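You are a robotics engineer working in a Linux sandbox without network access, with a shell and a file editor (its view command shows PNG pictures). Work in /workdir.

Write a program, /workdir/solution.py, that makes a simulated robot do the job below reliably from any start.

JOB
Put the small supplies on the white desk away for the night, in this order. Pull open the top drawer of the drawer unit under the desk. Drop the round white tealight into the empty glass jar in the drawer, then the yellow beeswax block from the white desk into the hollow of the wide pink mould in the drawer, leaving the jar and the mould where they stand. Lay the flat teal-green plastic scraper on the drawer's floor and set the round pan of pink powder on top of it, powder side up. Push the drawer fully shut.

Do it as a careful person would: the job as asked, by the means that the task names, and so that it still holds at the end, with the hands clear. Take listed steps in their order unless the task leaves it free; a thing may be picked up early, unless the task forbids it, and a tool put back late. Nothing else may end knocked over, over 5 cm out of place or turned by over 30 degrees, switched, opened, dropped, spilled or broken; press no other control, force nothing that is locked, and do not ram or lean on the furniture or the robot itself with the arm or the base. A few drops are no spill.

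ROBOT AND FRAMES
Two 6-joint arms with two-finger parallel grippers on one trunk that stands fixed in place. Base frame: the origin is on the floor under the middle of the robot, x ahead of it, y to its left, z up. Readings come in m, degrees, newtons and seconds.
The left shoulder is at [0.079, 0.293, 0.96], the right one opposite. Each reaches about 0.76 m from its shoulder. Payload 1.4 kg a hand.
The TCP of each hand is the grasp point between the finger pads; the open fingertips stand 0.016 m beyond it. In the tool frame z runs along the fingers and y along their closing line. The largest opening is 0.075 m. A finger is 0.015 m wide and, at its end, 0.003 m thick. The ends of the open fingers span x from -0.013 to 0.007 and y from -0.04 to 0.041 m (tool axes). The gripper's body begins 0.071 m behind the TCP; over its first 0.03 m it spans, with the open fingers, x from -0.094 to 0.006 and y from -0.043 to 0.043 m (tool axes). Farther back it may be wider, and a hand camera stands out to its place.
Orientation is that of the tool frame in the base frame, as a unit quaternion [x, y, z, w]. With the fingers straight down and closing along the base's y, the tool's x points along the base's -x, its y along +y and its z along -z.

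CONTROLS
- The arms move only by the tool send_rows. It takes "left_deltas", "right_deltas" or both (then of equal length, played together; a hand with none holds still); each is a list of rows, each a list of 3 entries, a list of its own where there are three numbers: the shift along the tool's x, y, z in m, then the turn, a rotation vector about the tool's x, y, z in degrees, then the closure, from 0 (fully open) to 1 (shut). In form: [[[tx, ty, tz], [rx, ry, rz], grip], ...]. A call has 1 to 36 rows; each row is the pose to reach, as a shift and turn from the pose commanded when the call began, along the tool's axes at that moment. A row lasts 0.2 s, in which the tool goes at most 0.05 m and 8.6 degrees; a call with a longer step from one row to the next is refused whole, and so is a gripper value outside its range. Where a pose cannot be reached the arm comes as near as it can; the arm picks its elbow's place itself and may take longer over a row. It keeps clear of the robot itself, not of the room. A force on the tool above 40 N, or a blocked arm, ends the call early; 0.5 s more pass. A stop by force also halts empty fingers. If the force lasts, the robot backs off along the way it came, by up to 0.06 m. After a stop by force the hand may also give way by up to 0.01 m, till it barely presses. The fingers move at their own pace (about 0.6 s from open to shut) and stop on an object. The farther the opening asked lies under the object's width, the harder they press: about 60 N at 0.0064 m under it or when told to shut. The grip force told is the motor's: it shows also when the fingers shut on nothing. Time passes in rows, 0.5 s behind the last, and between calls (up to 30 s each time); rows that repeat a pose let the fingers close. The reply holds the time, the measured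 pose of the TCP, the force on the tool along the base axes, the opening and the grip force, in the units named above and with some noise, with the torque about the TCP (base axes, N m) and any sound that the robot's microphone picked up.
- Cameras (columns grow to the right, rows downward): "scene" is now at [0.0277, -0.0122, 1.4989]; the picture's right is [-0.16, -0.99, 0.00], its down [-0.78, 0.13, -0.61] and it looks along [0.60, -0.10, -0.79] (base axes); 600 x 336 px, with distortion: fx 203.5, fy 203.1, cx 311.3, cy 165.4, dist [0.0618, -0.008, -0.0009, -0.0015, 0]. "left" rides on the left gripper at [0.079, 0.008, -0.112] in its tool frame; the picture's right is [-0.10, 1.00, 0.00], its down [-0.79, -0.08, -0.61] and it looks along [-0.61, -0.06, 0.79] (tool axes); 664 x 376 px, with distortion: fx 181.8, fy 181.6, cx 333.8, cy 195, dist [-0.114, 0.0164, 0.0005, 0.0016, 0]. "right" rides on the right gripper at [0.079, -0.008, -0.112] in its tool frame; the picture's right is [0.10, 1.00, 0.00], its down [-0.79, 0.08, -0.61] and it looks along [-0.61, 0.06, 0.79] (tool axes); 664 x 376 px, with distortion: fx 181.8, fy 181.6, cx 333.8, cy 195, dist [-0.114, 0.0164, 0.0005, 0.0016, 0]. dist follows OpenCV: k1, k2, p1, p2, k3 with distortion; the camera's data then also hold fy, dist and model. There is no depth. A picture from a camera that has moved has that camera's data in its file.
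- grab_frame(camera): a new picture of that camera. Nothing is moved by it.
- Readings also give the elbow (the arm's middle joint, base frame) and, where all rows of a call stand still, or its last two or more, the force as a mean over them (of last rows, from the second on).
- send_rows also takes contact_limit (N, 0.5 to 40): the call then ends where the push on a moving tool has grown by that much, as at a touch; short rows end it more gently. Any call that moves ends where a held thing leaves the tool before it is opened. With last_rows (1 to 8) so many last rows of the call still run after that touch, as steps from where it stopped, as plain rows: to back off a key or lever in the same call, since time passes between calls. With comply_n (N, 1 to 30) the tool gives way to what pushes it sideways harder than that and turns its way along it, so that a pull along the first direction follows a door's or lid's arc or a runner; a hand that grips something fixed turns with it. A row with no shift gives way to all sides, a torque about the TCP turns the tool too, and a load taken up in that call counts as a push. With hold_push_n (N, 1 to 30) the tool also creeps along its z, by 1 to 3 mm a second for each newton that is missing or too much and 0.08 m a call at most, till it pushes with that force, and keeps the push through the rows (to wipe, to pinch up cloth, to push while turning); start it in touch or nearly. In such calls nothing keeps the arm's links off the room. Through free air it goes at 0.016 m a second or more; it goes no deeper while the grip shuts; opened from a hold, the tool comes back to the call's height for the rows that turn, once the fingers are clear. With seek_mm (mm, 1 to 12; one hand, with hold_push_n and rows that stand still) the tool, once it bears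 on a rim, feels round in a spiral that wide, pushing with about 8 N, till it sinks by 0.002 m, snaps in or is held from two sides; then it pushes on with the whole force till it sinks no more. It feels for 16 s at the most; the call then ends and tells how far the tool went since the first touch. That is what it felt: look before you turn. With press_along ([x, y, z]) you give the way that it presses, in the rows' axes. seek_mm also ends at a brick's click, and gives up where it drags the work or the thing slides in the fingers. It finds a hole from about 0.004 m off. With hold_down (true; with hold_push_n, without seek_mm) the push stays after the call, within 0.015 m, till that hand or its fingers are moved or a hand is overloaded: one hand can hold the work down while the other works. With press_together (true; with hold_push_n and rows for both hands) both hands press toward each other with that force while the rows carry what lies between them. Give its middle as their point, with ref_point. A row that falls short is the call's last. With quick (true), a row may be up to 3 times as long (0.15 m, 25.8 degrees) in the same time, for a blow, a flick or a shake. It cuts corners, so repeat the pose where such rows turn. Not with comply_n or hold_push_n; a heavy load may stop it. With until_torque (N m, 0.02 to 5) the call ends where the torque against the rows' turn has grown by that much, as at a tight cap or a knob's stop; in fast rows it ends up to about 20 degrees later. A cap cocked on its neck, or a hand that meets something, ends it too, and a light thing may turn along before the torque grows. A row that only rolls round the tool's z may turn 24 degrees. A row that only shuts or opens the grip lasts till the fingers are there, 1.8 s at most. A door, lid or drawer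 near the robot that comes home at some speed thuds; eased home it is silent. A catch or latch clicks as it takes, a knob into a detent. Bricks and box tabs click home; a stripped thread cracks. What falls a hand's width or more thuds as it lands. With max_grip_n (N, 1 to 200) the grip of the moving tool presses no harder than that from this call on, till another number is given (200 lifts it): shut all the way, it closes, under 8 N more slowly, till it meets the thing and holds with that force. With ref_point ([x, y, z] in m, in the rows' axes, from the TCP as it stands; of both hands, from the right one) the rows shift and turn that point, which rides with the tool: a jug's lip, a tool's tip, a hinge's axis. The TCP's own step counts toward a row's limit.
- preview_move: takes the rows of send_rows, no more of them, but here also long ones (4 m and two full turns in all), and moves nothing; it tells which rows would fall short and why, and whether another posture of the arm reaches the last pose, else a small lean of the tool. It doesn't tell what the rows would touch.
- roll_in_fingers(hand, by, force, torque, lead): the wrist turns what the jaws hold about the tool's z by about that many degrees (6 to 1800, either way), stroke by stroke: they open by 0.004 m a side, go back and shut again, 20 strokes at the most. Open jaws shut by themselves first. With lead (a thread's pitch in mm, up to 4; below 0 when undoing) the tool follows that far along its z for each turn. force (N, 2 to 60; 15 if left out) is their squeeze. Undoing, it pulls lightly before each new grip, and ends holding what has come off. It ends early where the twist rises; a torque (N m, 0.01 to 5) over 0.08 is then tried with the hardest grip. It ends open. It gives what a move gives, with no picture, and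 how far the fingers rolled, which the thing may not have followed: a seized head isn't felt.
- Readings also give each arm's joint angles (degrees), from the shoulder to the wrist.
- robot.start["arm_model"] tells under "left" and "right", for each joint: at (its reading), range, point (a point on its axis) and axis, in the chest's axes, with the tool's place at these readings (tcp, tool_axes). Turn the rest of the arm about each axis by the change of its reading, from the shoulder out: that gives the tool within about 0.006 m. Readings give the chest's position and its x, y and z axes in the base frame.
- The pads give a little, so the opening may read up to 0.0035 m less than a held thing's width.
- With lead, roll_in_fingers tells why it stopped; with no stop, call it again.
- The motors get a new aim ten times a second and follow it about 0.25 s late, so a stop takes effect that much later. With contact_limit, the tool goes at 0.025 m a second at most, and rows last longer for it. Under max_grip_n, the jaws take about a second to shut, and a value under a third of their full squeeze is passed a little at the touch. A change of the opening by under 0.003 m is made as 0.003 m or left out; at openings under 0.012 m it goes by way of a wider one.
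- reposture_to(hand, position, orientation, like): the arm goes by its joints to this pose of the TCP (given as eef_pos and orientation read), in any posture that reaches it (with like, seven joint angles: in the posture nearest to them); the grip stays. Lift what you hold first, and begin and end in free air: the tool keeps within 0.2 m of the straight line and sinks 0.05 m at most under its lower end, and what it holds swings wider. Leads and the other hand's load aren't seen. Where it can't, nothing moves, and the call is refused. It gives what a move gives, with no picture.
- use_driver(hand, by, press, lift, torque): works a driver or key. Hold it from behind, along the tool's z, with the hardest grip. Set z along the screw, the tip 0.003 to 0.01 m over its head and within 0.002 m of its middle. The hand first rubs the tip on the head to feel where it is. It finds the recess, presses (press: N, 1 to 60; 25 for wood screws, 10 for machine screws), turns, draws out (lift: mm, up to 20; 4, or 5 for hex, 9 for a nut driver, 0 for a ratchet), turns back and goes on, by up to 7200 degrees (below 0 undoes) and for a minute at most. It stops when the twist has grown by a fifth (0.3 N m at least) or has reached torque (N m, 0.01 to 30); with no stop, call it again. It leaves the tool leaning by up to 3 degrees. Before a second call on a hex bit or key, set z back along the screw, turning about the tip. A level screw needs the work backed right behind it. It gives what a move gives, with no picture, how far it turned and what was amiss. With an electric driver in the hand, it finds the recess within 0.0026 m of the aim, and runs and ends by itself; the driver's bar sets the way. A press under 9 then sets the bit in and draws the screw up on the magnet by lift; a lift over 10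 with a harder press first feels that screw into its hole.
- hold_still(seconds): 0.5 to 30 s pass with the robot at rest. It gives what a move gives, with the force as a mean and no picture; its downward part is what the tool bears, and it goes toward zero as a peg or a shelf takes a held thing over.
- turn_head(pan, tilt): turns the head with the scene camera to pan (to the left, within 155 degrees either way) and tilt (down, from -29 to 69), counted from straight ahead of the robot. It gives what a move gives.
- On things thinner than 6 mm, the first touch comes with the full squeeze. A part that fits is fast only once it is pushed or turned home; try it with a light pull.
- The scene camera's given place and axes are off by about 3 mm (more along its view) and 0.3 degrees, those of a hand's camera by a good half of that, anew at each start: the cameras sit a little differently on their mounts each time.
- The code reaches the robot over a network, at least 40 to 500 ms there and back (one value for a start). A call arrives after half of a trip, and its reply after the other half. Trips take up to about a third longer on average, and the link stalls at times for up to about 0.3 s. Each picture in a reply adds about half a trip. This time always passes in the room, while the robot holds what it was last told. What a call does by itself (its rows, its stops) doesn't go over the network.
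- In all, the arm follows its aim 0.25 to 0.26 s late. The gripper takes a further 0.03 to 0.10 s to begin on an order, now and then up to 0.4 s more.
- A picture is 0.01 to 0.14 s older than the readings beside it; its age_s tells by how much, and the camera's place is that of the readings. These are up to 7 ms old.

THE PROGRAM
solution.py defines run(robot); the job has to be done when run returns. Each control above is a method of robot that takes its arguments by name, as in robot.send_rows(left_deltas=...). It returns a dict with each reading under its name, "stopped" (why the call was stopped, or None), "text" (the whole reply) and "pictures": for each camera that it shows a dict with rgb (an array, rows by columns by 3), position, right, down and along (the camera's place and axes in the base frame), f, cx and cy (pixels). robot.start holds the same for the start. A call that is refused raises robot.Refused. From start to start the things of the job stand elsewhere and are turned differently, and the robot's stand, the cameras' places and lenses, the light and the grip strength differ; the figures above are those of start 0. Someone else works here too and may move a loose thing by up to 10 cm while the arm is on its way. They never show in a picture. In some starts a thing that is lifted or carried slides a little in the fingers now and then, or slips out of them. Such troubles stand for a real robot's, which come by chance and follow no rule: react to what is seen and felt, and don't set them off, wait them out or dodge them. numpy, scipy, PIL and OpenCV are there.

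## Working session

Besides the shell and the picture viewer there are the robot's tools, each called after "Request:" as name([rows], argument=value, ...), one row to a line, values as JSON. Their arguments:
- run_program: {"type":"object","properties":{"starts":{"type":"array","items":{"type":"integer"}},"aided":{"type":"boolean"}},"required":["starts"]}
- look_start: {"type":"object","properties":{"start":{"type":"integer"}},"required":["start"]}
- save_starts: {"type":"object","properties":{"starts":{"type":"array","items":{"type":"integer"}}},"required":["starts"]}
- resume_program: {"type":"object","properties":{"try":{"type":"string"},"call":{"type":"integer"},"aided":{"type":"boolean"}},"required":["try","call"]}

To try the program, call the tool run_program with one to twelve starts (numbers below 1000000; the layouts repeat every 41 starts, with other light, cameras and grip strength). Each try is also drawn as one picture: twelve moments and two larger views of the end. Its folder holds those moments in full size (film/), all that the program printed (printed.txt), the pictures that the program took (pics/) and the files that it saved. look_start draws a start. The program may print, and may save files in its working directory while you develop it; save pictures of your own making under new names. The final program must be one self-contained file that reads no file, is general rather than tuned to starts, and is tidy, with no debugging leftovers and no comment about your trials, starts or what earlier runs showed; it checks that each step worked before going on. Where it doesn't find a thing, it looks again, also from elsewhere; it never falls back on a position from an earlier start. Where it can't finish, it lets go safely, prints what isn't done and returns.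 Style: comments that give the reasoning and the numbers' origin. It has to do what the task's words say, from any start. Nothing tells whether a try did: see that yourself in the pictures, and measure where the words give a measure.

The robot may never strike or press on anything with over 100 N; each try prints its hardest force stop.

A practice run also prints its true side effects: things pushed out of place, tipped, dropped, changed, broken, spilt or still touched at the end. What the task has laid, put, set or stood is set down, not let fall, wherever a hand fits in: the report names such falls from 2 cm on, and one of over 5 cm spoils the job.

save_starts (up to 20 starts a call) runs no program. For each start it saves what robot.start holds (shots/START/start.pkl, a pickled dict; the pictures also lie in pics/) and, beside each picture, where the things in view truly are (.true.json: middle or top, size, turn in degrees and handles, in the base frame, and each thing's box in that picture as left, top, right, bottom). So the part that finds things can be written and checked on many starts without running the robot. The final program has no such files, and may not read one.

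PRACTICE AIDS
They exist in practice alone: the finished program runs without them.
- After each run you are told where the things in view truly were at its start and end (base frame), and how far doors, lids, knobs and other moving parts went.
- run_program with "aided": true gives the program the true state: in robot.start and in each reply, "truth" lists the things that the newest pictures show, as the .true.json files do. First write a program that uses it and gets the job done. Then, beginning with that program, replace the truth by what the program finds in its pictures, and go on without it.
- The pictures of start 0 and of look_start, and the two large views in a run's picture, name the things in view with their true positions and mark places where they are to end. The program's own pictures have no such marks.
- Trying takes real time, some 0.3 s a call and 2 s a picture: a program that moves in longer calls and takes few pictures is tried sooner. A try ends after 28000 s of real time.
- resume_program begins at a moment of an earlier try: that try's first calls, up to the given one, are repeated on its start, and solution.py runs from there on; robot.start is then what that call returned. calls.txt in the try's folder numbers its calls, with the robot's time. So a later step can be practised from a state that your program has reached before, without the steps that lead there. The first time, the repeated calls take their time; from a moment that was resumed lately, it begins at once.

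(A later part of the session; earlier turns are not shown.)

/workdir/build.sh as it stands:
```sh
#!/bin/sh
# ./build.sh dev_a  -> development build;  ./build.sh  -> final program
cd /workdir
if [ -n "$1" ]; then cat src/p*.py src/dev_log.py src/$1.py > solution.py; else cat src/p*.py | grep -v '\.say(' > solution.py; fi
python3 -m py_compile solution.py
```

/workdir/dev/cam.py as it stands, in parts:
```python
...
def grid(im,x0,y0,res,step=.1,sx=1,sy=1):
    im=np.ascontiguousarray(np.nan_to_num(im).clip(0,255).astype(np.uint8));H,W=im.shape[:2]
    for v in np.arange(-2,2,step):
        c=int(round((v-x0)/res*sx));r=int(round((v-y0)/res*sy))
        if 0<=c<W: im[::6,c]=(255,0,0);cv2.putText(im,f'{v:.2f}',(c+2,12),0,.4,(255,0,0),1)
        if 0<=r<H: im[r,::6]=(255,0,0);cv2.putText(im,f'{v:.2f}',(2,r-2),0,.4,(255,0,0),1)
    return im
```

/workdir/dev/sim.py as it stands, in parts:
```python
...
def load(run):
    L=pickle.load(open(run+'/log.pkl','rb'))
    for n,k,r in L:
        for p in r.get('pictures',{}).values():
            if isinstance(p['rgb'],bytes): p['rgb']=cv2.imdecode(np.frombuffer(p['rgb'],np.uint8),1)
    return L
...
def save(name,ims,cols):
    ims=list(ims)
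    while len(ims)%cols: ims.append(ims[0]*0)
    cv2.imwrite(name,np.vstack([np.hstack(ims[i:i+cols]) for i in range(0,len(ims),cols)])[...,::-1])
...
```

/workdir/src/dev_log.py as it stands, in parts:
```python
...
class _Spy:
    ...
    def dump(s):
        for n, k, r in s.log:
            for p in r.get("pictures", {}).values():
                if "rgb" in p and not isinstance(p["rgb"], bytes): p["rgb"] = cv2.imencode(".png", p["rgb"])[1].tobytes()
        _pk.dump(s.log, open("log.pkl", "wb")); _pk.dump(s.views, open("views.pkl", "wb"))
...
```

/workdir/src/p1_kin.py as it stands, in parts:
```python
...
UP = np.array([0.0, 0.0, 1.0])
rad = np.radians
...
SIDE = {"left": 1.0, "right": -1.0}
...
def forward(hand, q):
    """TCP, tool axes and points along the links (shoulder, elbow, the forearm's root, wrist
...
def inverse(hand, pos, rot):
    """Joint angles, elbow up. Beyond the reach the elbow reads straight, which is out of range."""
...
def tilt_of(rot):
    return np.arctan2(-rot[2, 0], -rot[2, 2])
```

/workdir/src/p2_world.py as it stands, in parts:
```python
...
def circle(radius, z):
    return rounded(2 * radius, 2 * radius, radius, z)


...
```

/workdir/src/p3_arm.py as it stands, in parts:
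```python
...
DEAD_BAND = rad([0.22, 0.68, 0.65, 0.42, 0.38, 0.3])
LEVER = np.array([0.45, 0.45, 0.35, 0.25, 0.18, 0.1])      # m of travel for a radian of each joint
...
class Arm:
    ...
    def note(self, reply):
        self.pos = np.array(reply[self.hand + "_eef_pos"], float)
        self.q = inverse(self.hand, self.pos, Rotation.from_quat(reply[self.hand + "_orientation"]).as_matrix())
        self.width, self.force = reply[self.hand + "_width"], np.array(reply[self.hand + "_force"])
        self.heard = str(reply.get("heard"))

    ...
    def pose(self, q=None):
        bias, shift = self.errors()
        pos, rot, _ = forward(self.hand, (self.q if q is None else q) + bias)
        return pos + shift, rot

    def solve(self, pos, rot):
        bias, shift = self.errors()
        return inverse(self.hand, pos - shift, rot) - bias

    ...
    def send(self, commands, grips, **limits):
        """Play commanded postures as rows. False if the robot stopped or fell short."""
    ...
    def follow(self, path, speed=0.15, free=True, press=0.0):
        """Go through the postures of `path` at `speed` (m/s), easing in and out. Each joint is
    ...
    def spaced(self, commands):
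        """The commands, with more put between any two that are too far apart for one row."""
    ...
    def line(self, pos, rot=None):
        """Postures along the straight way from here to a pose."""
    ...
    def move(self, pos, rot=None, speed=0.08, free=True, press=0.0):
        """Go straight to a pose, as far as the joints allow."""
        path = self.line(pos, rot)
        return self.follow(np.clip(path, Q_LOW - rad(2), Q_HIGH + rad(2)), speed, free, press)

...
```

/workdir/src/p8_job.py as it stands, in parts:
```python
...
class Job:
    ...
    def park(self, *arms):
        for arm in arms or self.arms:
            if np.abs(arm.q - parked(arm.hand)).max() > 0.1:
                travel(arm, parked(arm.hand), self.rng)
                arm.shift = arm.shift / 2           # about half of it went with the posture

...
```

```bash
cd /workdir
cat > src/dev_b.py <<'EOF'
def run(robot):
    robot = _Spy(robot)
    job = Job(robot); arm = job.arms[0]; out = []
    job.park(job.arms[1])
    def rec(tag, goal):
        out.append((tag, goal.copy(), arm.command.copy(), arm.q.copy()))
    def wait():
        arm.note(robot.hold_still(seconds=0.5))
    rng = np.random.default_rng(1)
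    for name, q in (("e35", [-5, 60, 35, 35, 0, 0]), ("e50", [-5, 52, 50, 33, 0, 0]), ("e80", [-10, 35, 80, 45, 0, 0])):
        q = rad(q); arm.follow(np.linspace(arm.q, q, 20)[1:], 0.15)
        pos, rot = arm.pose(q)
        for d in (0.026, 0.0, 0.026, 0.0):
            arm.move(pos + d * UP, rot); g = arm.solve(pos + d * UP, rot); rec(name + " move", g)
            for _ in range(4): wait(); rec(name + " wait", g)
        for j in (1, 2, 3):
            c0 = arm.command.copy()
            for a in np.r_[np.arange(0.3, 2.0, 0.3), np.arange(1.5, -2.0, -0.3), np.arange(-1.5, 0.1, 0.3)]:
                arm.send(np.array([c0 + rad(a) * np.eye(6)[j]] * 2), [0] * 2); rec(name + " j%d" % j, c0)
        for per in (2, 3):
            bias = np.zeros(6)
            for k in range(4):
                p = pos + rng.uniform(-0.006, 0.006, 3); g = arm.solve(p, rot)
                for it in range(2):
                    n = 36 // per - 1
                    amp = np.linspace(1.5, 0.5, n) * (-1) ** np.arange(n)
                    rows = g + bias + np.repeat(np.r_[amp, 0], per)[:, None] * DEAD_BAND * [1, 1, -1, 1, 1, 1]
                    arm.send(rows, [0] * 36); rec(name + " deg%d %d" % (per, it), g)
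                    bias += g - arm.q
    _pk.dump(out, open("exp.pkl", "wb"))
EOF
./build.sh dev_b; python3 - <<'EOF'
exec(open('/workdir/dev/sim.py').read())
for q in ([-5, 60, 35, 35, 0, 0],[-5, 52, 50, 33, 0, 0],[-10, 35, 80, 45, 0, 0]):
    p,r,_=forward('left',rad(q));print(p,np.degrees(tilt_of(r)))
EOF
```

```text
[0.711 0.243 0.942] 50.00000000000001
[0.677 0.246 0.929] 45.0
[0.513 0.22  0.886] 20.00000000000001
```

Request:
run_program(starts=[21,5], aided=true)

```text
start 21: the program ran to its end; ended at 719 s after 328 calls; force stops 0; side effects: none; picture: runs/018_start21/film.png
truly, at the start (base frame, m): top drawer unit drawer middle [0.84, 0.232, 0.554], slid to 0.0 (shut 0.0, open 0.535); tealight middle [0.665, 0.037, 0.758], turned 52.0 degrees; yellow beeswax block middle [0.74, -0.007, 0.758], turned 137.0 degrees; green plastic wax scraper middle [0.766, 0.254, 0.753], turned -63.0 degrees; pan of pink mica middle [0.652, 0.247, 0.756], turned -41.0 degrees
truly, at the end (base frame, m): top drawer unit drawer middle [0.84, 0.232, 0.554], slid to 0.0 (shut 0.0, open 0.535); tealight middle [0.665, 0.037, 0.758], turned 52.0 degrees; yellow beeswax block middle [0.74, -0.007, 0.758], turned 137.0 degrees; green plastic wax scraper middle [0.766, 0.254, 0.753], turned -63.0 degrees; pan of pink mica middle [0.652, 0.247, 0.756], turned -41.0 degrees; warming plate cord middle [0.805, 0.396, 0.757]
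truly, parts that move: top drawer unit drawer slides from 0 (shut) to 535 (open) mm: 0 at the start, 0 to 0 on the way, 0 at the end; dial turns from 0 (shut) to 355 (open) degrees: 0 at the start, 0 to 0 on the way, 0 at the end

start 5: the program ran to its end; ended at 666 s after 328 calls; force stops 0; side effects: none; picture: runs/018_start5/film.png
truly, at the start (base frame, m): top drawer unit drawer middle [0.48, 0.608, 0.554], slid to 0.0 (shut 0.0, open 0.535); tealight middle [0.464, 0.506, 0.758], turned 47.0 degrees; yellow beeswax block middle [0.433, 0.412, 0.758], turned -14.0 degrees; green plastic wax scraper middle [0.573, 0.526, 0.753], turned -23.0 degrees; pan of pink mica middle [0.292, 0.6, 0.756], turned -105.0 degrees
truly, at the end (base frame, m): top drawer unit drawer middle [0.48, 0.608, 0.554], slid to 0.0 (shut 0.0, open 0.535); tealight middle [0.464, 0.506, 0.758], turned 47.0 degrees; yellow beeswax block middle [0.433, 0.412, 0.758], turned -14.0 degrees; green plastic wax scraper middle [0.573, 0.526, 0.753], turned -23.0 degrees; pan of pink mica middle [0.292, 0.6, 0.756], turned -105.0 degrees; red glue tape roller middle [0.595, 0.604, 0.758], turned 0.0 degrees
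truly, parts that move: top drawer unit drawer slides from 0 (shut) to 535 (open) mm: 0 at the start, 0 to 0 on the way, 0 at the end
```

```bash
cd /workdir && cat > /tmp/v11.py <<'EOF'
exec(open('/workdir/dev/sim.py').read())
import matplotlib;matplotlib.use('Agg');import matplotlib.pyplot as plt
fig,ax=plt.subplots(6,5,figsize=(17,15))
for r,s in enumerate((21,5)):
    E=pickle.load(open(f'runs/018_start{s}/exp.pkl','rb'))
    for k,n in enumerate(('e35','e50','e80')):
        a=ax[3*r+k]
        M=[e for e in E if e[0] in (n+' move',n+' wait')]
        a[0].plot(np.degrees([e[2]-e[3] for e in M])[:,1:4],'.-');a[0].plot([100*(forward('left',e[3])[0]-forward('left',e[1])[0])[2] for e in M],'k.-');a[0].set_title(f'{s} {n} lag deg; z err cm');a[0].grid()
        for j in (1,2,3):
            M=[e for e in E if e[0]==n+' j%d'%j];a[j].plot(np.degrees([e[2][j]-e[1][j] for e in M]),np.degrees([e[3]-e[1] for e in M])[:,1:4],'.-');a[j].grid();a[j].set_title('joint %d'%j)
        M=[e for e in E if e[0].startswith(n+' deg')]
        a[4].plot([1000*(forward('left',e[3])[0]-forward('left',e[1])[0]) for e in M],'.-');a[4].grid();a[4].set_title('degauss err mm')
plt.tight_layout();plt.savefig('/tmp/a.png',dpi=80)
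EOF
python3 /tmp/v11.py
```

```text
Traceback (most recent call last):
  File "/tmp/v11.py", line 2, in <module>
    import matplotlib;matplotlib.use('Agg');import matplotlib.pyplot as plt
    ^^^^^^^^^^^^^^^^^
ModuleNotFoundError: No module named 'matplotlib'
```

View /tmp/a.png

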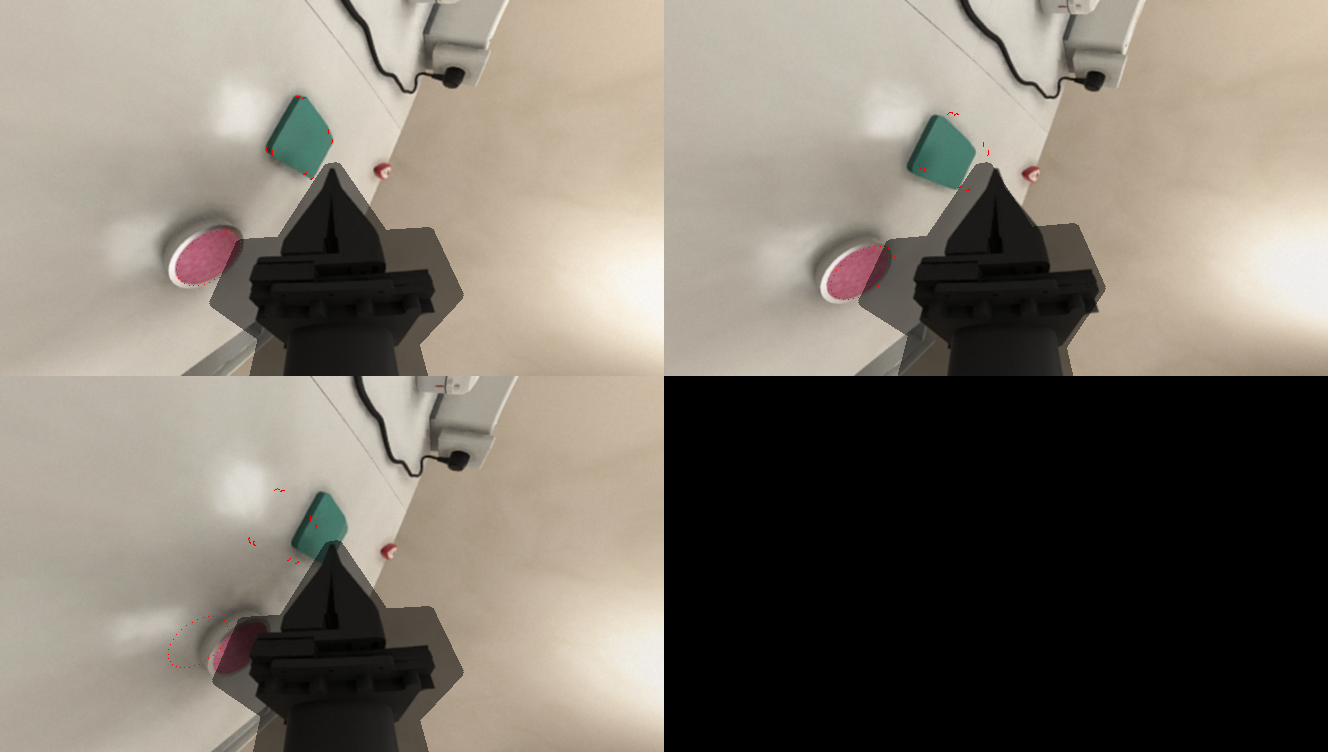

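```bash
cd /workdir && cat >> dev/sim.py <<'EOF'
def plot(Y,X=None,title='',size=(300,200),lim=None):
    Y=np.array(Y,float).reshape(len(Y),-1);X=np.arange(len(Y)) if X is None else np.array(X,float)
    im=np.full((size[1],size[0],3),255,np.uint8);m=lim or max(np.abs(Y).max(),1e-6)*1.05
    px=10+(X-X.min())/max(np.ptp(X),1e-9)*(size[0]-20);py=size[1]/2*(1-Y/m)
    cv2.line(im,(0,size[1]//2),(size[0],size[1]//2),(190,190,190));cv2.rectangle(im,(0,0),size,(120,120,120))
    for k in range(Y.shape[1]):
        c=[(220,0,0),(0,160,0),(0,0,230),(0,0,0),(200,0,200),(0,180,180)][k];P=np.int32(np.c_[px,py[:,k]]);cv2.polylines(im,[P],False,c,1,cv2.LINE_AA)
        for p in P: cv2.circle(im,tuple(p.tolist()),2,c,-1)
    cv2.putText(im,'%s +-%.2g'%(title,m),(3,13),0,.42,(0,0,0),1);return im
EOF
cat > /tmp/v11.py <<'EOF'
exec(open('/workdir/dev/sim.py').read())
ims=[]
for r,s in enumerate((21,5)):
    E=pickle.load(open(f'runs/018_start{s}/exp.pkl','rb'))
    for k,n in enumerate(('e35','e50','e80')):
        M=[e for e in E if e[0] in (n+' move',n+' wait')]
        ims.append(plot(np.c_[np.degrees([e[2]-e[3] for e in M])[:,1:4],[100*(forward('left',e[3])[0]-forward('left',e[1])[0])[2] for e in M]],title=f'{s} {n} lag; z cm',lim=2.5))
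        for j in (1,2,3):
            M=[e for e in E if e[0]==n+' j%d'%j];ims.append(plot(np.degrees([e[3]-e[1] for e in M])[:,1:4],np.degrees([e[2][j]-e[1][j] for e in M]),'joint %d'%j,lim=3))
        M=[e for e in E if e[0].startswith(n+' deg')]
        ims.append(plot([1000*(forward('left',e[3])[0]-forward('left',e[1])[0]) for e in M],title='degauss mm',lim=8))
save('/tmp/a.png',ims,5)
EOF
python3 /tmp/v11.py
```

```text
(no output)
```

View /tmp/a.png

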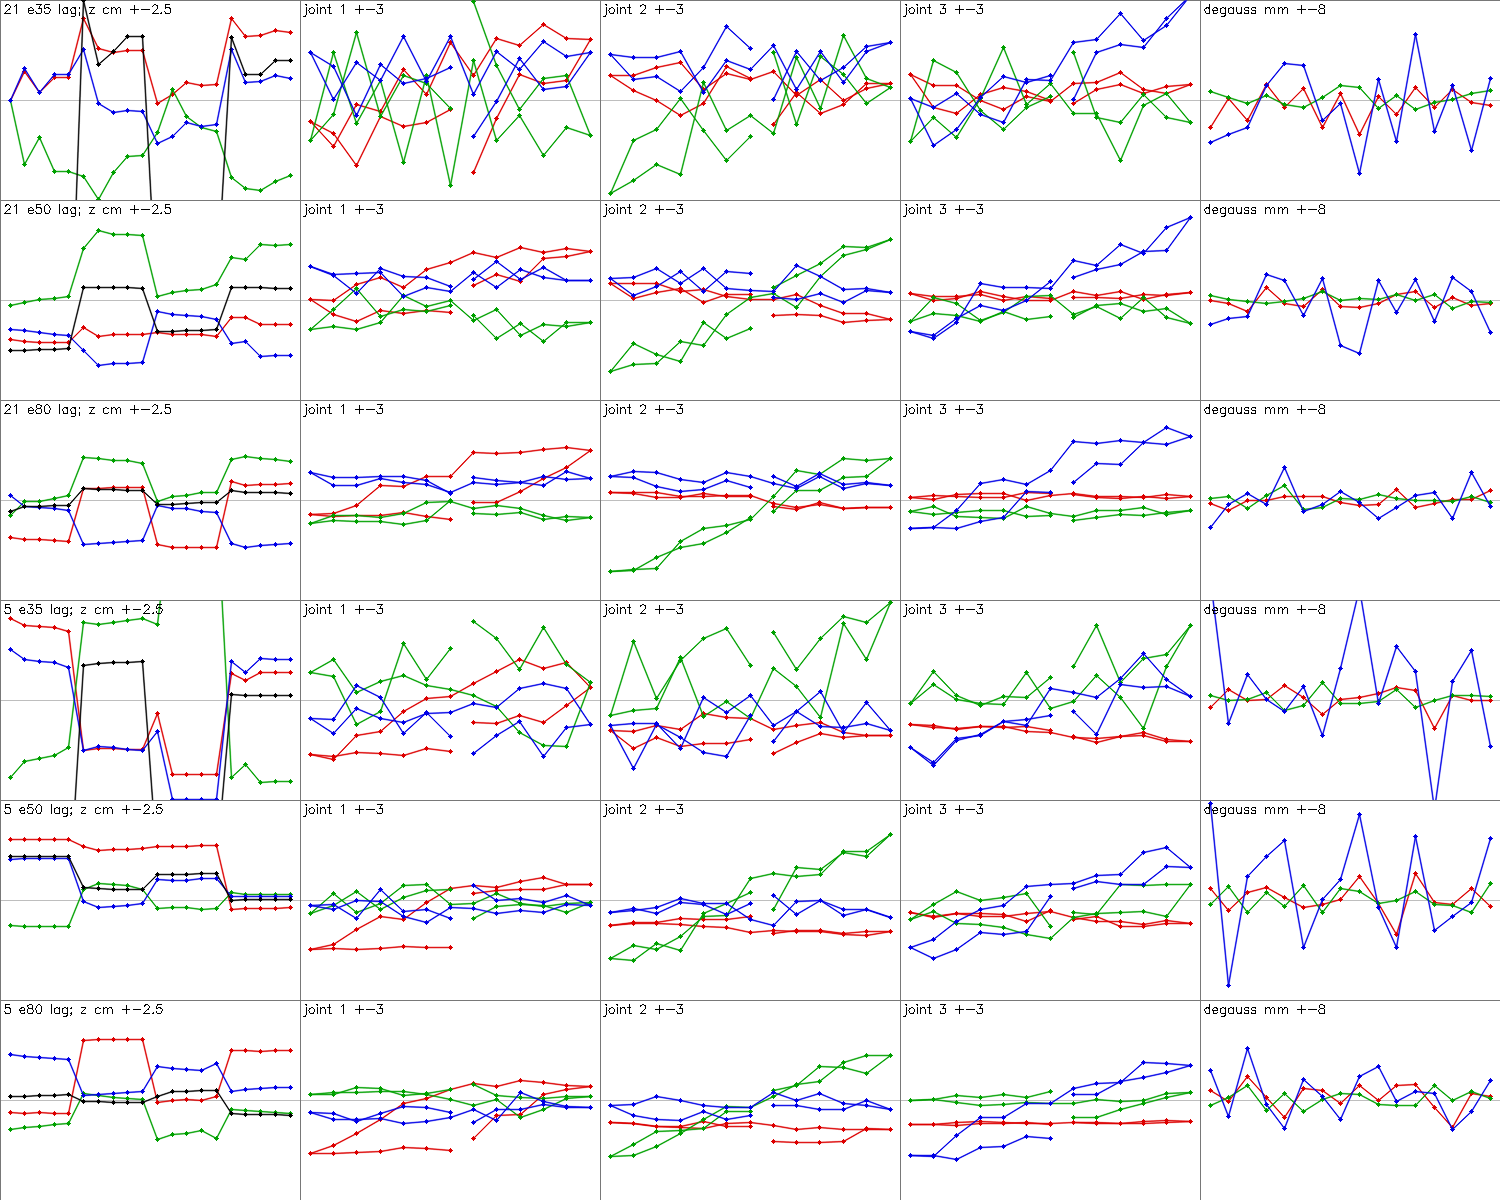

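```bash
cd /workdir && cat > src/dev_b.py <<'EOF'
def run(robot):
    robot = _Spy(robot)
    job = Job(robot); arm = job.arms[0]; out = []
    job.park(job.arms[1])
    def rec(tag, goal, r=None):
        out.append((tag, goal.copy(), arm.command.copy(), arm.q.copy()))
    def rp(q):
        p, r, _ = forward("left", q)
        reply = robot.reposture_to(hand="left", position=p.tolist(), orientation=Rotation.from_matrix(r).as_quat().tolist())
        arm.note(reply); arm.command = q.copy()
    for name, q in (("e35", [-5, 60, 35, 35, 0, 0]), ("e50", [-5, 52, 50, 33, 0, 0]), ("e80", [-10, 35, 80, 45, 0, 0])):
        q = rad(q); arm.follow(np.linspace(arm.q, q, 20)[1:], 0.15); rp(q)
        for n in (1, 2, 6):
            for _ in range(7): arm.send(np.array([q] * n), [0] * n); rec(name + " zero", q)
        for _ in range(8): rp(q); rec(name + " same", q)
        for j in (1, 2, 3):
            for a in np.r_[np.arange(0.3, 2.0, 0.3), np.arange(1.5, -2.0, -0.3), np.arange(-1.5, 0.1, 0.3)]:
                rp(q + rad(a) * np.eye(6)[j]); rec(name + " j%d" % j, q)
    _pk.dump(out, open("exp.pkl", "wb"))
EOF
./build.sh dev_b
cat > /tmp/v11.py <<'EOF'
exec(open('/workdir/dev/sim.py').read())
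ims=[]
for r,s in enumerate((21,5)):
    E=pickle.load(open(f'runs/019_start{s}/exp.pkl','rb'))
    for k,n in enumerate(('e35','e50','e80')):
      for t in ('zero','same'):
        M=[e for e in E if e[0]==n+' '+t]
        ims.append(plot(np.c_[np.degrees([e[2]-e[3] for e in M])[:,1:4],[100*(forward('left',e[3])[0]-forward('left',e[1])[0])[2] for e in M]],title=f'{s} {n} {t} lag; z cm',lim=2.5,size=(300,150)))
      for j in (1,2,3):
            M=[e for e in E if e[0]==n+' j%d'%j];ims.append(plot(np.degrees([e[3]-e[1] for e in M])[:,1:4],np.degrees([e[2][j]-e[1][j] for e in M]),'joint %d'%j,lim=3,size=(300,150)))
save('/tmp/a.png',ims,5)
EOF
```

```text
(no output)
```

Request:
run_program(starts=[21,5], aided=true)

```text
start 21: the program ran to its end; ended at 321 s after 310 calls; force stops 0; side effects: none; picture: runs/019_start21/film.png
truly, at the start (base frame, m): top drawer unit drawer middle [0.84, 0.232, 0.554], slid to 0.0 (shut 0.0, open 0.535); tealight middle [0.665, 0.037, 0.758], turned 52.0 degrees; yellow beeswax block middle [0.74, -0.007, 0.758], turned 137.0 degrees; green plastic wax scraper middle [0.766, 0.254, 0.753], turned -63.0 degrees; pan of pink mica middle [0.652, 0.247, 0.756], turned -41.0 degrees
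truly, at the end (base frame, m): top drawer unit drawer middle [0.84, 0.232, 0.554], slid to 0.0 (shut 0.0, open 0.535); tealight middle [0.665, 0.037, 0.758], turned 52.0 degrees; yellow beeswax block middle [0.74, -0.007, 0.758], turned 137.0 degrees; green plastic wax scraper middle [0.766, 0.254, 0.753], turned -63.0 degrees; pan of pink mica middle [0.652, 0.247, 0.756], turned -41.0 degrees; warming plate cord middle [0.805, 0.396, 0.757]
truly, parts that move: top drawer unit drawer slides from 0 (shut) to 535 (open) mm: 0 at the start, 0 to 0 on the way, 0 at the end; dial turns from 0 (shut) to 355 (open) degrees: 0 at the start, 0 to 0 on the way, 0 at the end

start 5: the program ran to its end; ended at 272 s after 310 calls; force stops 0; side effects: none; picture: runs/019_start5/film.png
truly, at the start (base frame, m): top drawer unit drawer middle [0.48, 0.608, 0.554], slid to 0.0 (shut 0.0, open 0.535); tealight middle [0.464, 0.506, 0.758], turned 47.0 degrees; yellow beeswax block middle [0.433, 0.412, 0.758], turned -14.0 degrees; green plastic wax scraper middle [0.573, 0.526, 0.753], turned -23.0 degrees; pan of pink mica middle [0.292, 0.6, 0.756], turned -105.0 degrees
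truly, at the end (base frame, m): top drawer unit drawer middle [0.48, 0.608, 0.554], slid to 0.0 (shut 0.0, open 0.535); tealight middle [0.464, 0.506, 0.758], turned 47.0 degrees; yellow beeswax block middle [0.433, 0.412, 0.758], turned -14.0 degrees; green plastic wax scraper middle [0.573, 0.526, 0.753], turned -23.0 degrees; pan of pink mica middle [0.292, 0.6, 0.756], turned -105.0 degrees; red glue tape roller middle [0.595, 0.604, 0.758], turned 0.0 degrees
truly, parts that move: top drawer unit drawer slides from 0 (shut) to 535 (open) mm: 0 at the start, 0 to 0 on the way, 0 at the end
```

```bash
cd /workdir && python3 /tmp/v11.py; cat runs/019_start21/printed.txt | tail -3; tail -3 runs/019_start21/trace.txt | cut -c1-300
```

```text
  #308 318.7 l n=0 [0.5151, 0.2194, 0.8884] F[-4.3, 1.0, -2.0] w=0.075 g=0.1  
  #309 319.6 l n=0 [0.5151, 0.2196, 0.8884] F[0.4, -0.5, 1.0] w=0.075 g=0.1  
  #310 320.5 l n=0 [0.515, 0.2198, 0.8884] F[0.6, 0.5, 0.3] w=0.075 g=0.1  
```

View /tmp/a.png

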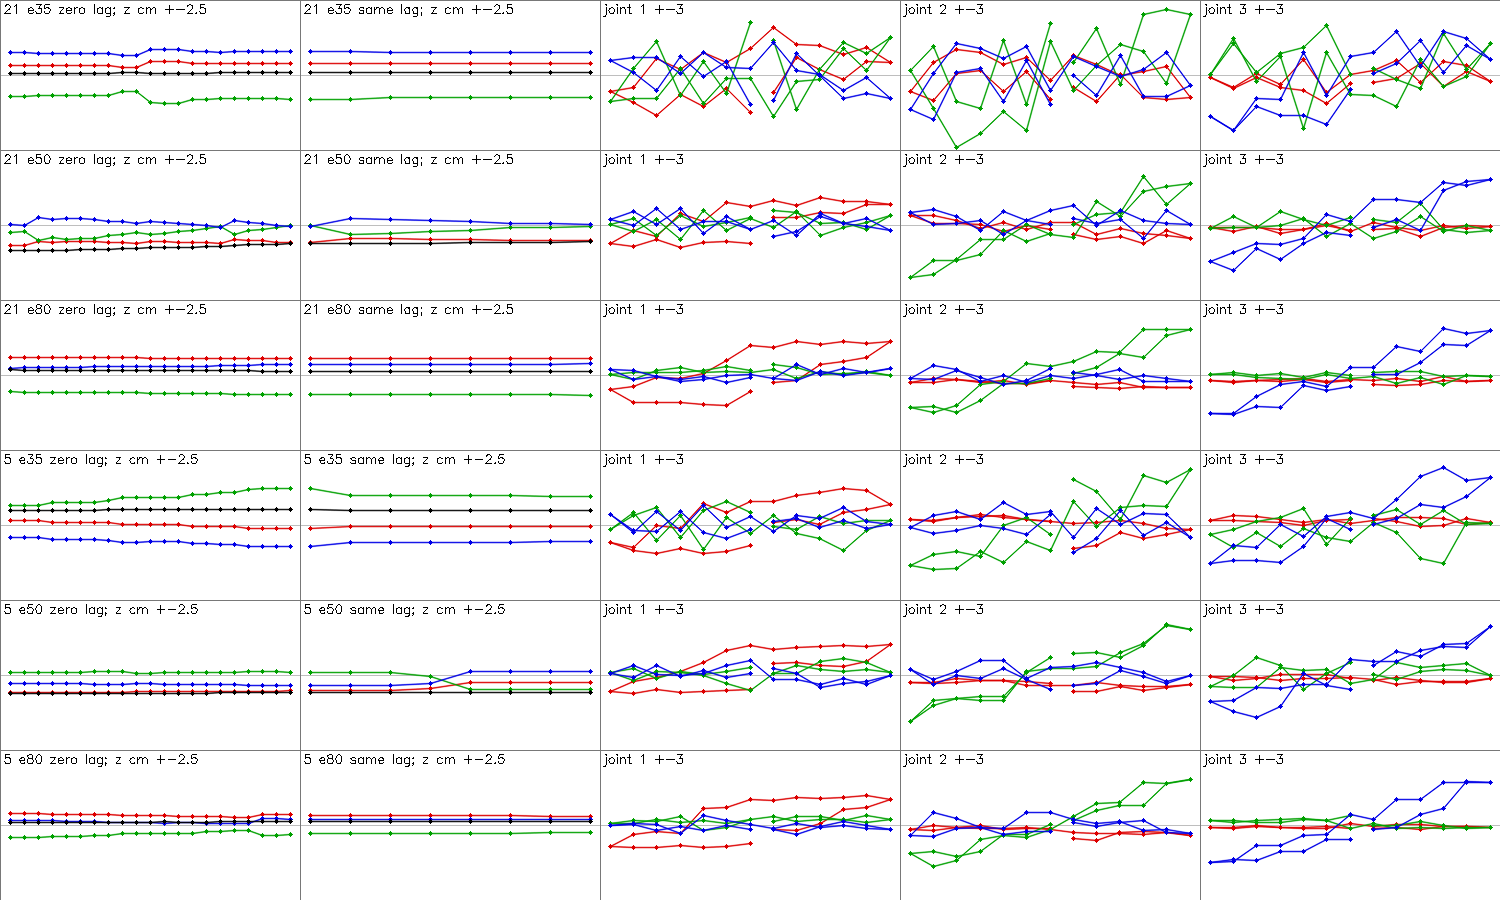

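```bash
cd /workdir && cat > /tmp/v12.py <<'EOF'
exec(open('/workdir/dev/sim.py').read())
for run in ('016_start21','016_start3','016_start22'):
  L=load('runs/'+run)
  for h in SIDE:
    D=[]
    for n,k,r in L:
        if h+'_deltas' in k:
            j=np.array(r[h+'_joint angles']);q=np.degrees(inverse(h,np.array(r[h+'_eef_pos']),Rotation.from_quat(r[h+'_orientation']).as_matrix()))
            D.append(np.r_[q[2],q[1:4]-j[[1,3,4]]])
    D=np.array(D)
    for lo,hi in((20,45),(45,70),(70,170)):
        m=(D[:,0]>lo)&(D[:,0]<hi)
        if m.sum()>3: print(run,h,lo,m.sum(),D[m,1:].mean(0),D[m,1:].std(0))
for s in (21,5):
    E=pickle.load(open(f'runs/019_start{s}/exp.pkl','rb'))
    for n in ('e35','e50'):
        M=[e for e in E if e[0] in(n+' j1',n+' j3')];y=np.degrees([e[3][2]-e[2][2] for e in M]);X=[]
        for e in M:
            p,R,_=forward('left',e[2]);Q=Rotation.from_matrix(R).as_quat()
            X.append([inverse('left',p.round(3),R)[2]-e[2][2],inverse('left',p,Rotation.from_quat(Q.round(3)).as_matrix())[2]-e[2][2]])
        X=np.degrees(X);print(s,n,y.std(),X.std(0),[np.corrcoef(y,x)[0,1].round(2) for x in X.T],'autocorr',np.corrcoef(y[1:],y[:-1])[0,1].round(2))
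EOF
python3 /tmp/v12.py
```

```text
016_start21 left 20 24 [ 0.017 -0.008  0.004] [0.1   0.208 0.164]
016_start21 left 70 25 [-0.007  0.005  0.012] [0.044 0.066 0.072]
016_start21 right 20 19 [-0.025  0.024 -0.013] [0.114 0.252 0.181]
016_start21 right 45 24 [-0.021  0.028 -0.02 ] [0.04  0.11  0.116]
016_start21 right 70 36 [ 0.003 -0.005 -0.008] [0.056 0.096 0.125]
016_start3 left 20 44 [-0.001 -0.011  0.017] [0.124 0.262 0.184]
016_start3 left 45 46 [-0.013  0.012  0.   ] [0.058 0.144 0.127]
016_start3 left 70 22 [ 0.017 -0.011  0.018] [0.045 0.081 0.107]
016_start3 right 20 12 [-0.007 -0.002  0.003] [0.092 0.194 0.161]
016_start3 right 45 12 [-0.009  0.05  -0.016] [0.039 0.069 0.065]
016_start3 right 70 41 [ 0.    -0.007 -0.015] [0.054 0.059 0.089]
016_start22 left 20 33 [-0.033  0.064 -0.04 ] [0.124 0.244 0.18 ]
016_start22 left 45 15 [-0.001 -0.001  0.024] [0.033 0.079 0.126]
016_start22 left 70 58 [ 0.     0.009 -0.017] [0.054 0.062 0.128]
016_start22 right 20 31 [-0.007  0.021 -0.02 ] [0.091 0.212 0.186]
016_start22 right 45 58 [-0.005  0.004  0.007] [0.081 0.16  0.138]
016_start22 right 70 9 [-0.007 -0.039  0.044] [0.057 0.06  0.062]
21 e35 0.9933080333307471 [0.277 0.168] [np.float64(-0.06), np.float64(0.25)] autocorr -0.04
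21 e50 0.3195943082457346 [0.223 0.091] [np.float64(0.18), np.float64(-0.23)] autocorr -0.23
5 e35 0.5553852108502558 [0.277 0.168] [np.float64(0.1), np.float64(0.03)] autocorr 0.21
5 e50 0.3126509241367331 [0.223 0.091] [np.float64(0.15), np.float64(0.11)] autocorr 0.35
```

```bash
cd /workdir && cat > /tmp/v13.py <<'EOF'
exec(open('/workdir/dev/sim.py').read())
for ex in ('019','018'):
 for s in (21,5):
    E=pickle.load(open(f'runs/{ex}_start{s}/exp.pkl','rb'))
    for n in ('e50','e80'):
        o=[]
        for j in (1,2,3):
            M=[e for e in E if e[0]==n+' j%d'%j];lag=np.degrees([e[2][j]-e[3][j] for e in M])
            up=np.r_[lag[4:6],lag[-2:]].mean();dn=lag[11:18].mean();o.append('j%d mid %+.2f half %.2f'%(j,(up+dn)/2,(up-dn)/2))
        print(ex,s,n,*o,sep=' | ')
EOF
python3 /tmp/v13.py
```

```text
019 | 21 | e50 | j1 mid -0.17 half 0.85 | j2 mid +0.24 half 0.14 | j3 mid -0.14 half 0.18
019 | 21 | e80 | j1 mid -0.13 half 0.84 | j2 mid -0.17 half 0.18 | j3 mid +0.03 half 0.25
019 | 5 | e50 | j1 mid -0.27 half 0.89 | j2 mid -0.24 half -0.15 | j3 mid -0.11 half 0.32
019 | 5 | e80 | j1 mid -0.13 half 0.85 | j2 mid -0.04 half 0.01 | j3 mid -0.01 half 0.19
018 | 21 | e50 | j1 mid -0.59 half 0.82 | j2 mid +0.39 half 0.01 | j3 mid -0.55 half 0.18
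018 | 21 | e80 | j1 mid -0.34 half 0.74 | j2 mid +0.56 half 0.08 | j3 mid -0.62 half 0.36
018 | 5 | e50 | j1 mid +0.48 half 0.74 | j2 mid -0.07 half -0.03 | j3 mid -0.01 half 0.48
018 | 5 | e80 | j1 mid +0.52 half 0.80 | j2 mid +0.23 half 0.16 | j3 mid +0.38 half 0.47
```

```bash
cd /workdir && cat > src/dev_b.py <<'EOF'
def run(robot):
    robot = _Spy(robot)
    job = Job(robot); arm = job.arms[0]; out = []
    job.park(job.arms[1])
    def rec(tag, goal):
        out.append((tag, goal.copy(), arm.command.copy(), arm.q.copy()))
    def rp(q):
        p, r, _ = forward("left", q)
        reply = robot.reposture_to(hand="left", position=p.tolist(), orientation=Rotation.from_matrix(r).as_quat().tolist())
        arm.note(reply); arm.command = q.copy()
    FREE = np.array([1, 0, 1, 1, 1, 0.0]); SMALL = rad([0.2, 0, 0.1, 0.2, 0.3, 0])
    def settle2(pos, rot, within, tag, gain):
        g = arm.solve(pos, rot)
        for _ in range(8):
            error = pos - arm.pose()[0]
            if np.linalg.norm(error) < within: return
            J = (arm.pose(arm.q + 1e-5 * np.eye(6))[0] - arm.pose()[0]).T / 1e-5 * FREE
            step = gain * J.T @ np.linalg.solve(J @ J.T + 0.05 ** 2 * np.eye(3), error)
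            lead = arm.command - arm.q; s = np.sign(step)
            lead = np.where(np.abs(step * LEVER) > 0.0003, s * np.maximum(lead * s, SMALL), lead); lead[1] = 0
            rows = arm.spaced([arm.q + step + lead] * 2); arm.send(rows, [0] * len(rows)); rec(tag, g)
    def settle1(pos, rot, within, tag):
        goal = arm.solve(pos, rot); B = rad([0.22, 0.85, 0.15, 0.22, 0.3, 0.3])
        for _ in range(8):
            error, lead = goal - arm.q, arm.command - arm.q
            if np.linalg.norm(pos - arm.pose()[0]) < within: return
            back = (np.abs(error * LEVER) > 0.0005) & (lead * np.sign(error) < 0.7 * B)
            lead = np.where(back, 0.7 * B * np.sign(error), lead)
            rows = arm.spaced([goal + lead] * 2); arm.send(rows, [0] * len(rows)); rec(tag, goal)
    rng = np.random.default_rng(1)
    for name, q in (("e35", [-5, 60, 35, 35, 0, 0]), ("e50", [-5, 52, 50, 33, 0, 0]), ("e80", [-10, 35, 80, 45, 0, 0]), ("e120", [-10, 15, 120, 45, 0, 0])):
        q = rad(q); arm.follow(np.linspace(arm.q, q, 20)[1:], 0.15); rp(q)
        if name == "e35":
            for size, n in ((0.03, 1), (0.1, 1), (0.3, 1), (0.3, 8)):
                for k in range(10):
                    c = arm.command; arm.send(np.linspace(c, c + rad(size) * (-1) ** (n + int(size * 10)) * np.eye(6)[3], n + 1)[1:], [0] * n); rec("step %g %d" % (size, n), q)
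        pos0, rot = arm.pose(q); pos0 = pos0 - 0.02 * UP
        for law in (1, 2):
            for k in range(5):
                arm.band = np.stack([-1, 1])[:, None] * rad([0.22, 0.85, 0.3, 0.3, 0.35, 0.3])
                pos = pos0 + rng.uniform(-0.003, 0.003, 3); T = "%s L%d k%d " % (name, law, k)
                arm.move(pos0 + 0.024 * UP, rot); rec(T + "m24", arm.solve(pos0 + 0.024 * UP, rot)); rp(arm.command)
                for h, within in ((0.008, 0.002), (0.0, 0.0015)):
                    p = pos + h * UP
                    if h or law == 2: arm.move(p, rot, 0.05); rec(T + "m%d" % (1000 * h), arm.solve(p, rot))
                    settle1(p, rot, within, T + "s%d" % (1000 * h)) if law == 1 else settle2(p, rot, within, T + "s%d" % (1000 * h), 0.8)
    _pk.dump(out, open("exp.pkl", "wb"))
EOF
./build.sh dev_b
cat > /tmp/v14.py <<'EOF'
exec(open('/workdir/dev/sim.py').read())
from itertools import groupby
for f in sorted(glob.glob(f'runs/{sys.argv[1]}_*/exp.pkl')):
    E=pickle.load(open(f,'rb'));print(f)
    for t,g in groupby(E,key=lambda e:e[0] if e[0].startswith('step') else ' '.join(e[0].split()[:2])):
        g=list(g)
        if t.startswith('step'): print(' ',t,np.degrees([e[2][2]-e[3][2] for e in g]).round(1));continue
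        err=lambda e:1000*(forward('left',e[3])[0]-forward('left',e[1])[0])
        o=[]
        for st in ('m24','m8','s8','m0','s0'):
            M=[err(e) for e in g if e[0].endswith(' '+st)]
            if M: M=np.array(M);o.append('%s n%d xy%.1f/%.1f z%.1f/%.1f'%(st,len(M),np.sqrt((M[:,:2]**2).sum(1).mean()),np.hypot(*M[:,:2].T).max(),np.sqrt((M[:,2]**2).mean()),np.abs(M[:,2]).max()))
        fin=[list(x)[-1] for _,x in groupby(g,key=lambda e:e[0].split()[2])]
        print(' ',t,*o,'end %.1f pitch %.1f'%(max(np.linalg.norm(err(e)) for e in fin),max(abs(np.degrees((e[3]-e[1])[1:4].sum())) for e in fin)),sep=' | ')
EOF
```

```text
(no output)
```

Request:
run_program(starts=[21,5], aided=true)

```text
start 21: the program ran to its end; ended at 410 s after 317 calls; force stops 0; side effects: none; picture: runs/020_start21/film.png
truly, at the start (base frame, m): top drawer unit drawer middle [0.84, 0.232, 0.554], slid to 0.0 (shut 0.0, open 0.535); tealight middle [0.665, 0.037, 0.758], turned 52.0 degrees; yellow beeswax block middle [0.74, -0.007, 0.758], turned 137.0 degrees; green plastic wax scraper middle [0.766, 0.254, 0.753], turned -63.0 degrees; pan of pink mica middle [0.652, 0.247, 0.756], turned -41.0 degrees
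truly, at the end (base frame, m): top drawer unit drawer middle [0.84, 0.232, 0.554], slid to 0.0 (shut 0.0, open 0.535); tealight middle [0.665, 0.037, 0.758], turned 52.0 degrees; yellow beeswax block middle [0.74, -0.007, 0.758], turned 137.0 degrees; green plastic wax scraper middle [0.766, 0.254, 0.753], turned -63.0 degrees; pan of pink mica middle [0.652, 0.247, 0.756], turned -41.0 degrees
truly, parts that move: top drawer unit drawer slides from 0 (shut) to 535 (open) mm: 0 at the start, 0 to 0 on the way, 0 at the end; dial turns from 0 (shut) to 355 (open) degrees: 0 at the start, 0 to 0 on the way, 0 at the end

start 5: the program ran to its end; ended at 373 s after 334 calls; force stops 0; side effects: none; picture: runs/020_start5/film.png
truly, at the start (base frame, m): top drawer unit drawer middle [0.48, 0.608, 0.554], slid to 0.0 (shut 0.0, open 0.535); tealight middle [0.464, 0.506, 0.758], turned 47.0 degrees; yellow beeswax block middle [0.433, 0.412, 0.758], turned -14.0 degrees; green plastic wax scraper middle [0.573, 0.526, 0.753], turned -23.0 degrees; pan of pink mica middle [0.292, 0.6, 0.756], turned -105.0 degrees
truly, at the end (base frame, m): top drawer unit drawer middle [0.48, 0.608, 0.554], slid to 0.0 (shut 0.0, open 0.535); tealight middle [0.464, 0.506, 0.758], turned 47.0 degrees; yellow beeswax block middle [0.433, 0.412, 0.758], turned -14.0 degrees; green plastic wax scraper middle [0.573, 0.526, 0.753], turned -23.0 degrees; pan of pink mica middle [0.292, 0.6, 0.756], turned -105.0 degrees; warming plate cord middle [0.34, 0.699, 0.757]
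truly, parts that move: top drawer unit drawer slides from 0 (shut) to 535 (open) mm: 0 at the start, 0 to 0 on the way, 0 at the end
```

```bash
cd /workdir && python3 /tmp/v14.py 020
```

```text
runs/020_start21/exp.pkl
  step 0.03 1 [0.5 0.7 0.7 0.6 0.6 0.5 0.5 0.5 1.4 1.3]
  step 0.1 1 [ 1.2  1.2  0.4  0.6  0.4  0.3 -1.4 -1.4  1.8 -0.6]
  step 0.3 1 [-2.2  0.1 -1.5 -1.1 -1.9 -2.1 -0.1  0.5 -1.1 -1.3]
  step 0.3 8 [-0.3 -0.8 -0.7  0.   0.6 -0.2 -0.1  0.7  0.5 -0.2]
  | e35 L1 | m24 n5 xy1.6/3.0 z13.7/25.2 | m8 n5 xy1.6/2.0 z7.3/9.4 | s8 n16 xy1.9/3.7 z4.5/9.2 | s0 n22 xy1.3/2.5 z3.5/8.9 | end 2.3 pitch 0.3
  | e35 L2 | m24 n5 xy2.3/3.6 z11.8/15.0 | m8 n5 xy3.0/4.2 z4.0/5.1 | s8 n20 xy1.5/4.3 z4.0/7.6 | m0 n5 xy1.4/1.7 z5.1/6.7 | s0 n12 xy1.1/2.2 z2.9/6.7 | end 1.5 pitch 0.9
  | e50 L1 | m24 n5 xy1.4/1.9 z3.7/5.8 | m8 n5 xy1.5/2.2 z2.5/5.3 | s8 n3 xy1.1/1.2 z1.6/2.2 | s0 n9 xy1.1/2.1 z2.1/3.7 | end 1.3 pitch 0.2
  | e50 L2 | m24 n5 xy1.2/1.7 z8.8/11.8 | m8 n5 xy0.9/1.3 z2.2/4.0 | s8 n2 xy0.8/1.0 z0.9/0.9 | m0 n5 xy1.4/2.6 z3.1/5.3 | s0 n4 xy1.3/1.6 z2.4/4.4 | end 1.2 pitch 0.6
  | e80 L1 | m24 n5 xy1.3/1.9 z1.3/1.8 | m8 n5 xy0.7/1.0 z0.8/1.1 | s0 n14 xy1.1/2.3 z1.7/3.1 | end 1.4 pitch 0.3
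  | e80 L2 | m24 n5 xy1.3/1.5 z1.1/1.4 | m8 n5 xy1.0/1.4 z1.4/2.2 | s8 n1 xy0.8/0.8 z0.8/0.8 | m0 n5 xy1.3/2.1 z0.7/1.3 | s0 n5 xy1.4/1.8 z1.0/1.5 | end 1.1 pitch 0.4
  | e120 L1 | m24 n5 xy1.7/3.3 z1.2/2.5 | m8 n5 xy1.2/2.0 z1.4/1.9 | s8 n1 xy0.7/0.7 z0.1/0.1 | s0 n13 xy1.4/2.4 z1.4/3.2 | end 1.3 pitch 0.4
  | e120 L2 | m24 n5 xy1.3/2.4 z0.8/1.3 | m8 n5 xy1.1/2.1 z1.4/1.8 | s8 n2 xy1.8/2.1 z1.3/1.7 | m0 n5 xy1.1/1.5 z0.8/1.2 | s0 n4 xy1.8/2.9 z0.6/1.0 | end 1.5 pitch 0.5
runs/020_start5/exp.pkl
  step 0.03 1 [ 0.6  0.8  0.9  1.1  1.1  1.4 -2.  -2.4 -2.2 -2.2]
  step 0.1 1 [-2.1 -2.1 -0.   0.1 -0.8 -1.1 -2.2 -1.5 -0.  -0.3]
  step 0.3 1 [-1.8 -0.7 -1.6 -1.7 -0.7 -1.6 -1.7 -1.9 -1.6 -1.8]
  step 0.3 8 [-0.4 -0.4  0.1  0.4 -1.  -1.2 -1.5 -1.5  0.2 -1.1]
  | e35 L1 | m24 n5 xy1.6/2.0 z2.8/3.5 | m8 n5 xy1.4/2.2 z2.4/3.7 | s8 n8 xy1.2/1.8 z4.2/9.9 | s0 n20 xy1.5/3.1 z5.4/12.8 | end 4.7 pitch 0.7
  | e35 L2 | m24 n5 xy1.5/2.0 z2.9/5.3 | m8 n5 xy0.7/1.0 z2.5/3.6 | s8 n13 xy1.2/2.4 z4.0/8.4 | m0 n5 xy1.6/2.2 z1.7/2.6 | s0 n21 xy1.4/2.2 z2.7/4.4 | end 3.2 pitch 0.3
  | e50 L1 | m24 n5 xy1.1/1.8 z3.5/4.5 | m8 n5 xy1.9/2.5 z3.4/6.4 | s8 n6 xy0.9/1.4 z1.8/3.2 | s0 n13 xy1.0/1.8 z2.0/3.5 | end 1.3 pitch 0.1
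  | e50 L2 | m24 n5 xy0.8/1.2 z2.9/5.7 | m8 n5 xy1.0/1.3 z1.3/2.1 | s8 n1 xy0.8/0.8 z1.1/1.1 | m0 n5 xy1.2/1.6 z2.3/4.7 | s0 n15 xy1.5/2.3 z1.8/3.5 | end 1.3 pitch 0.3
  | e80 L1 | m24 n5 xy1.3/2.0 z1.5/2.7 | m8 n5 xy1.0/1.7 z2.1/3.2 | s8 n6 xy1.2/2.3 z2.6/4.2 | s0 n11 xy1.7/3.3 z3.0/6.5 | end 1.3 pitch 0.2
  | e80 L2 | m24 n5 xy1.0/1.7 z1.7/2.1 | m8 n5 xy1.1/1.4 z2.0/3.1 | s8 n6 xy1.4/2.0 z1.2/1.6 | m0 n5 xy1.4/2.3 z0.9/1.5 | s0 n4 xy1.4/2.6 z0.9/0.9 | end 1.5 pitch 0.5
  | e120 L1 | m24 n5 xy1.0/1.2 z0.6/0.8 | m8 n5 xy1.0/1.6 z1.4/2.2 | s8 n1 xy1.3/1.3 z1.2/1.2 | s0 n11 xy1.1/1.8 z0.9/1.9 | end 1.0 pitch 0.4
  | e120 L2 | m24 n5 xy1.1/1.9 z0.9/1.6 | m8 n5 xy1.3/1.7 z1.4/2.8 | s8 n5 xy1.8/2.7 z1.1/1.8 | m0 n5 xy1.1/1.8 z1.0/2.1 | s0 n4 xy1.3/1.8 z1.3/1.8 | end 1.4 pitch 0.4
```

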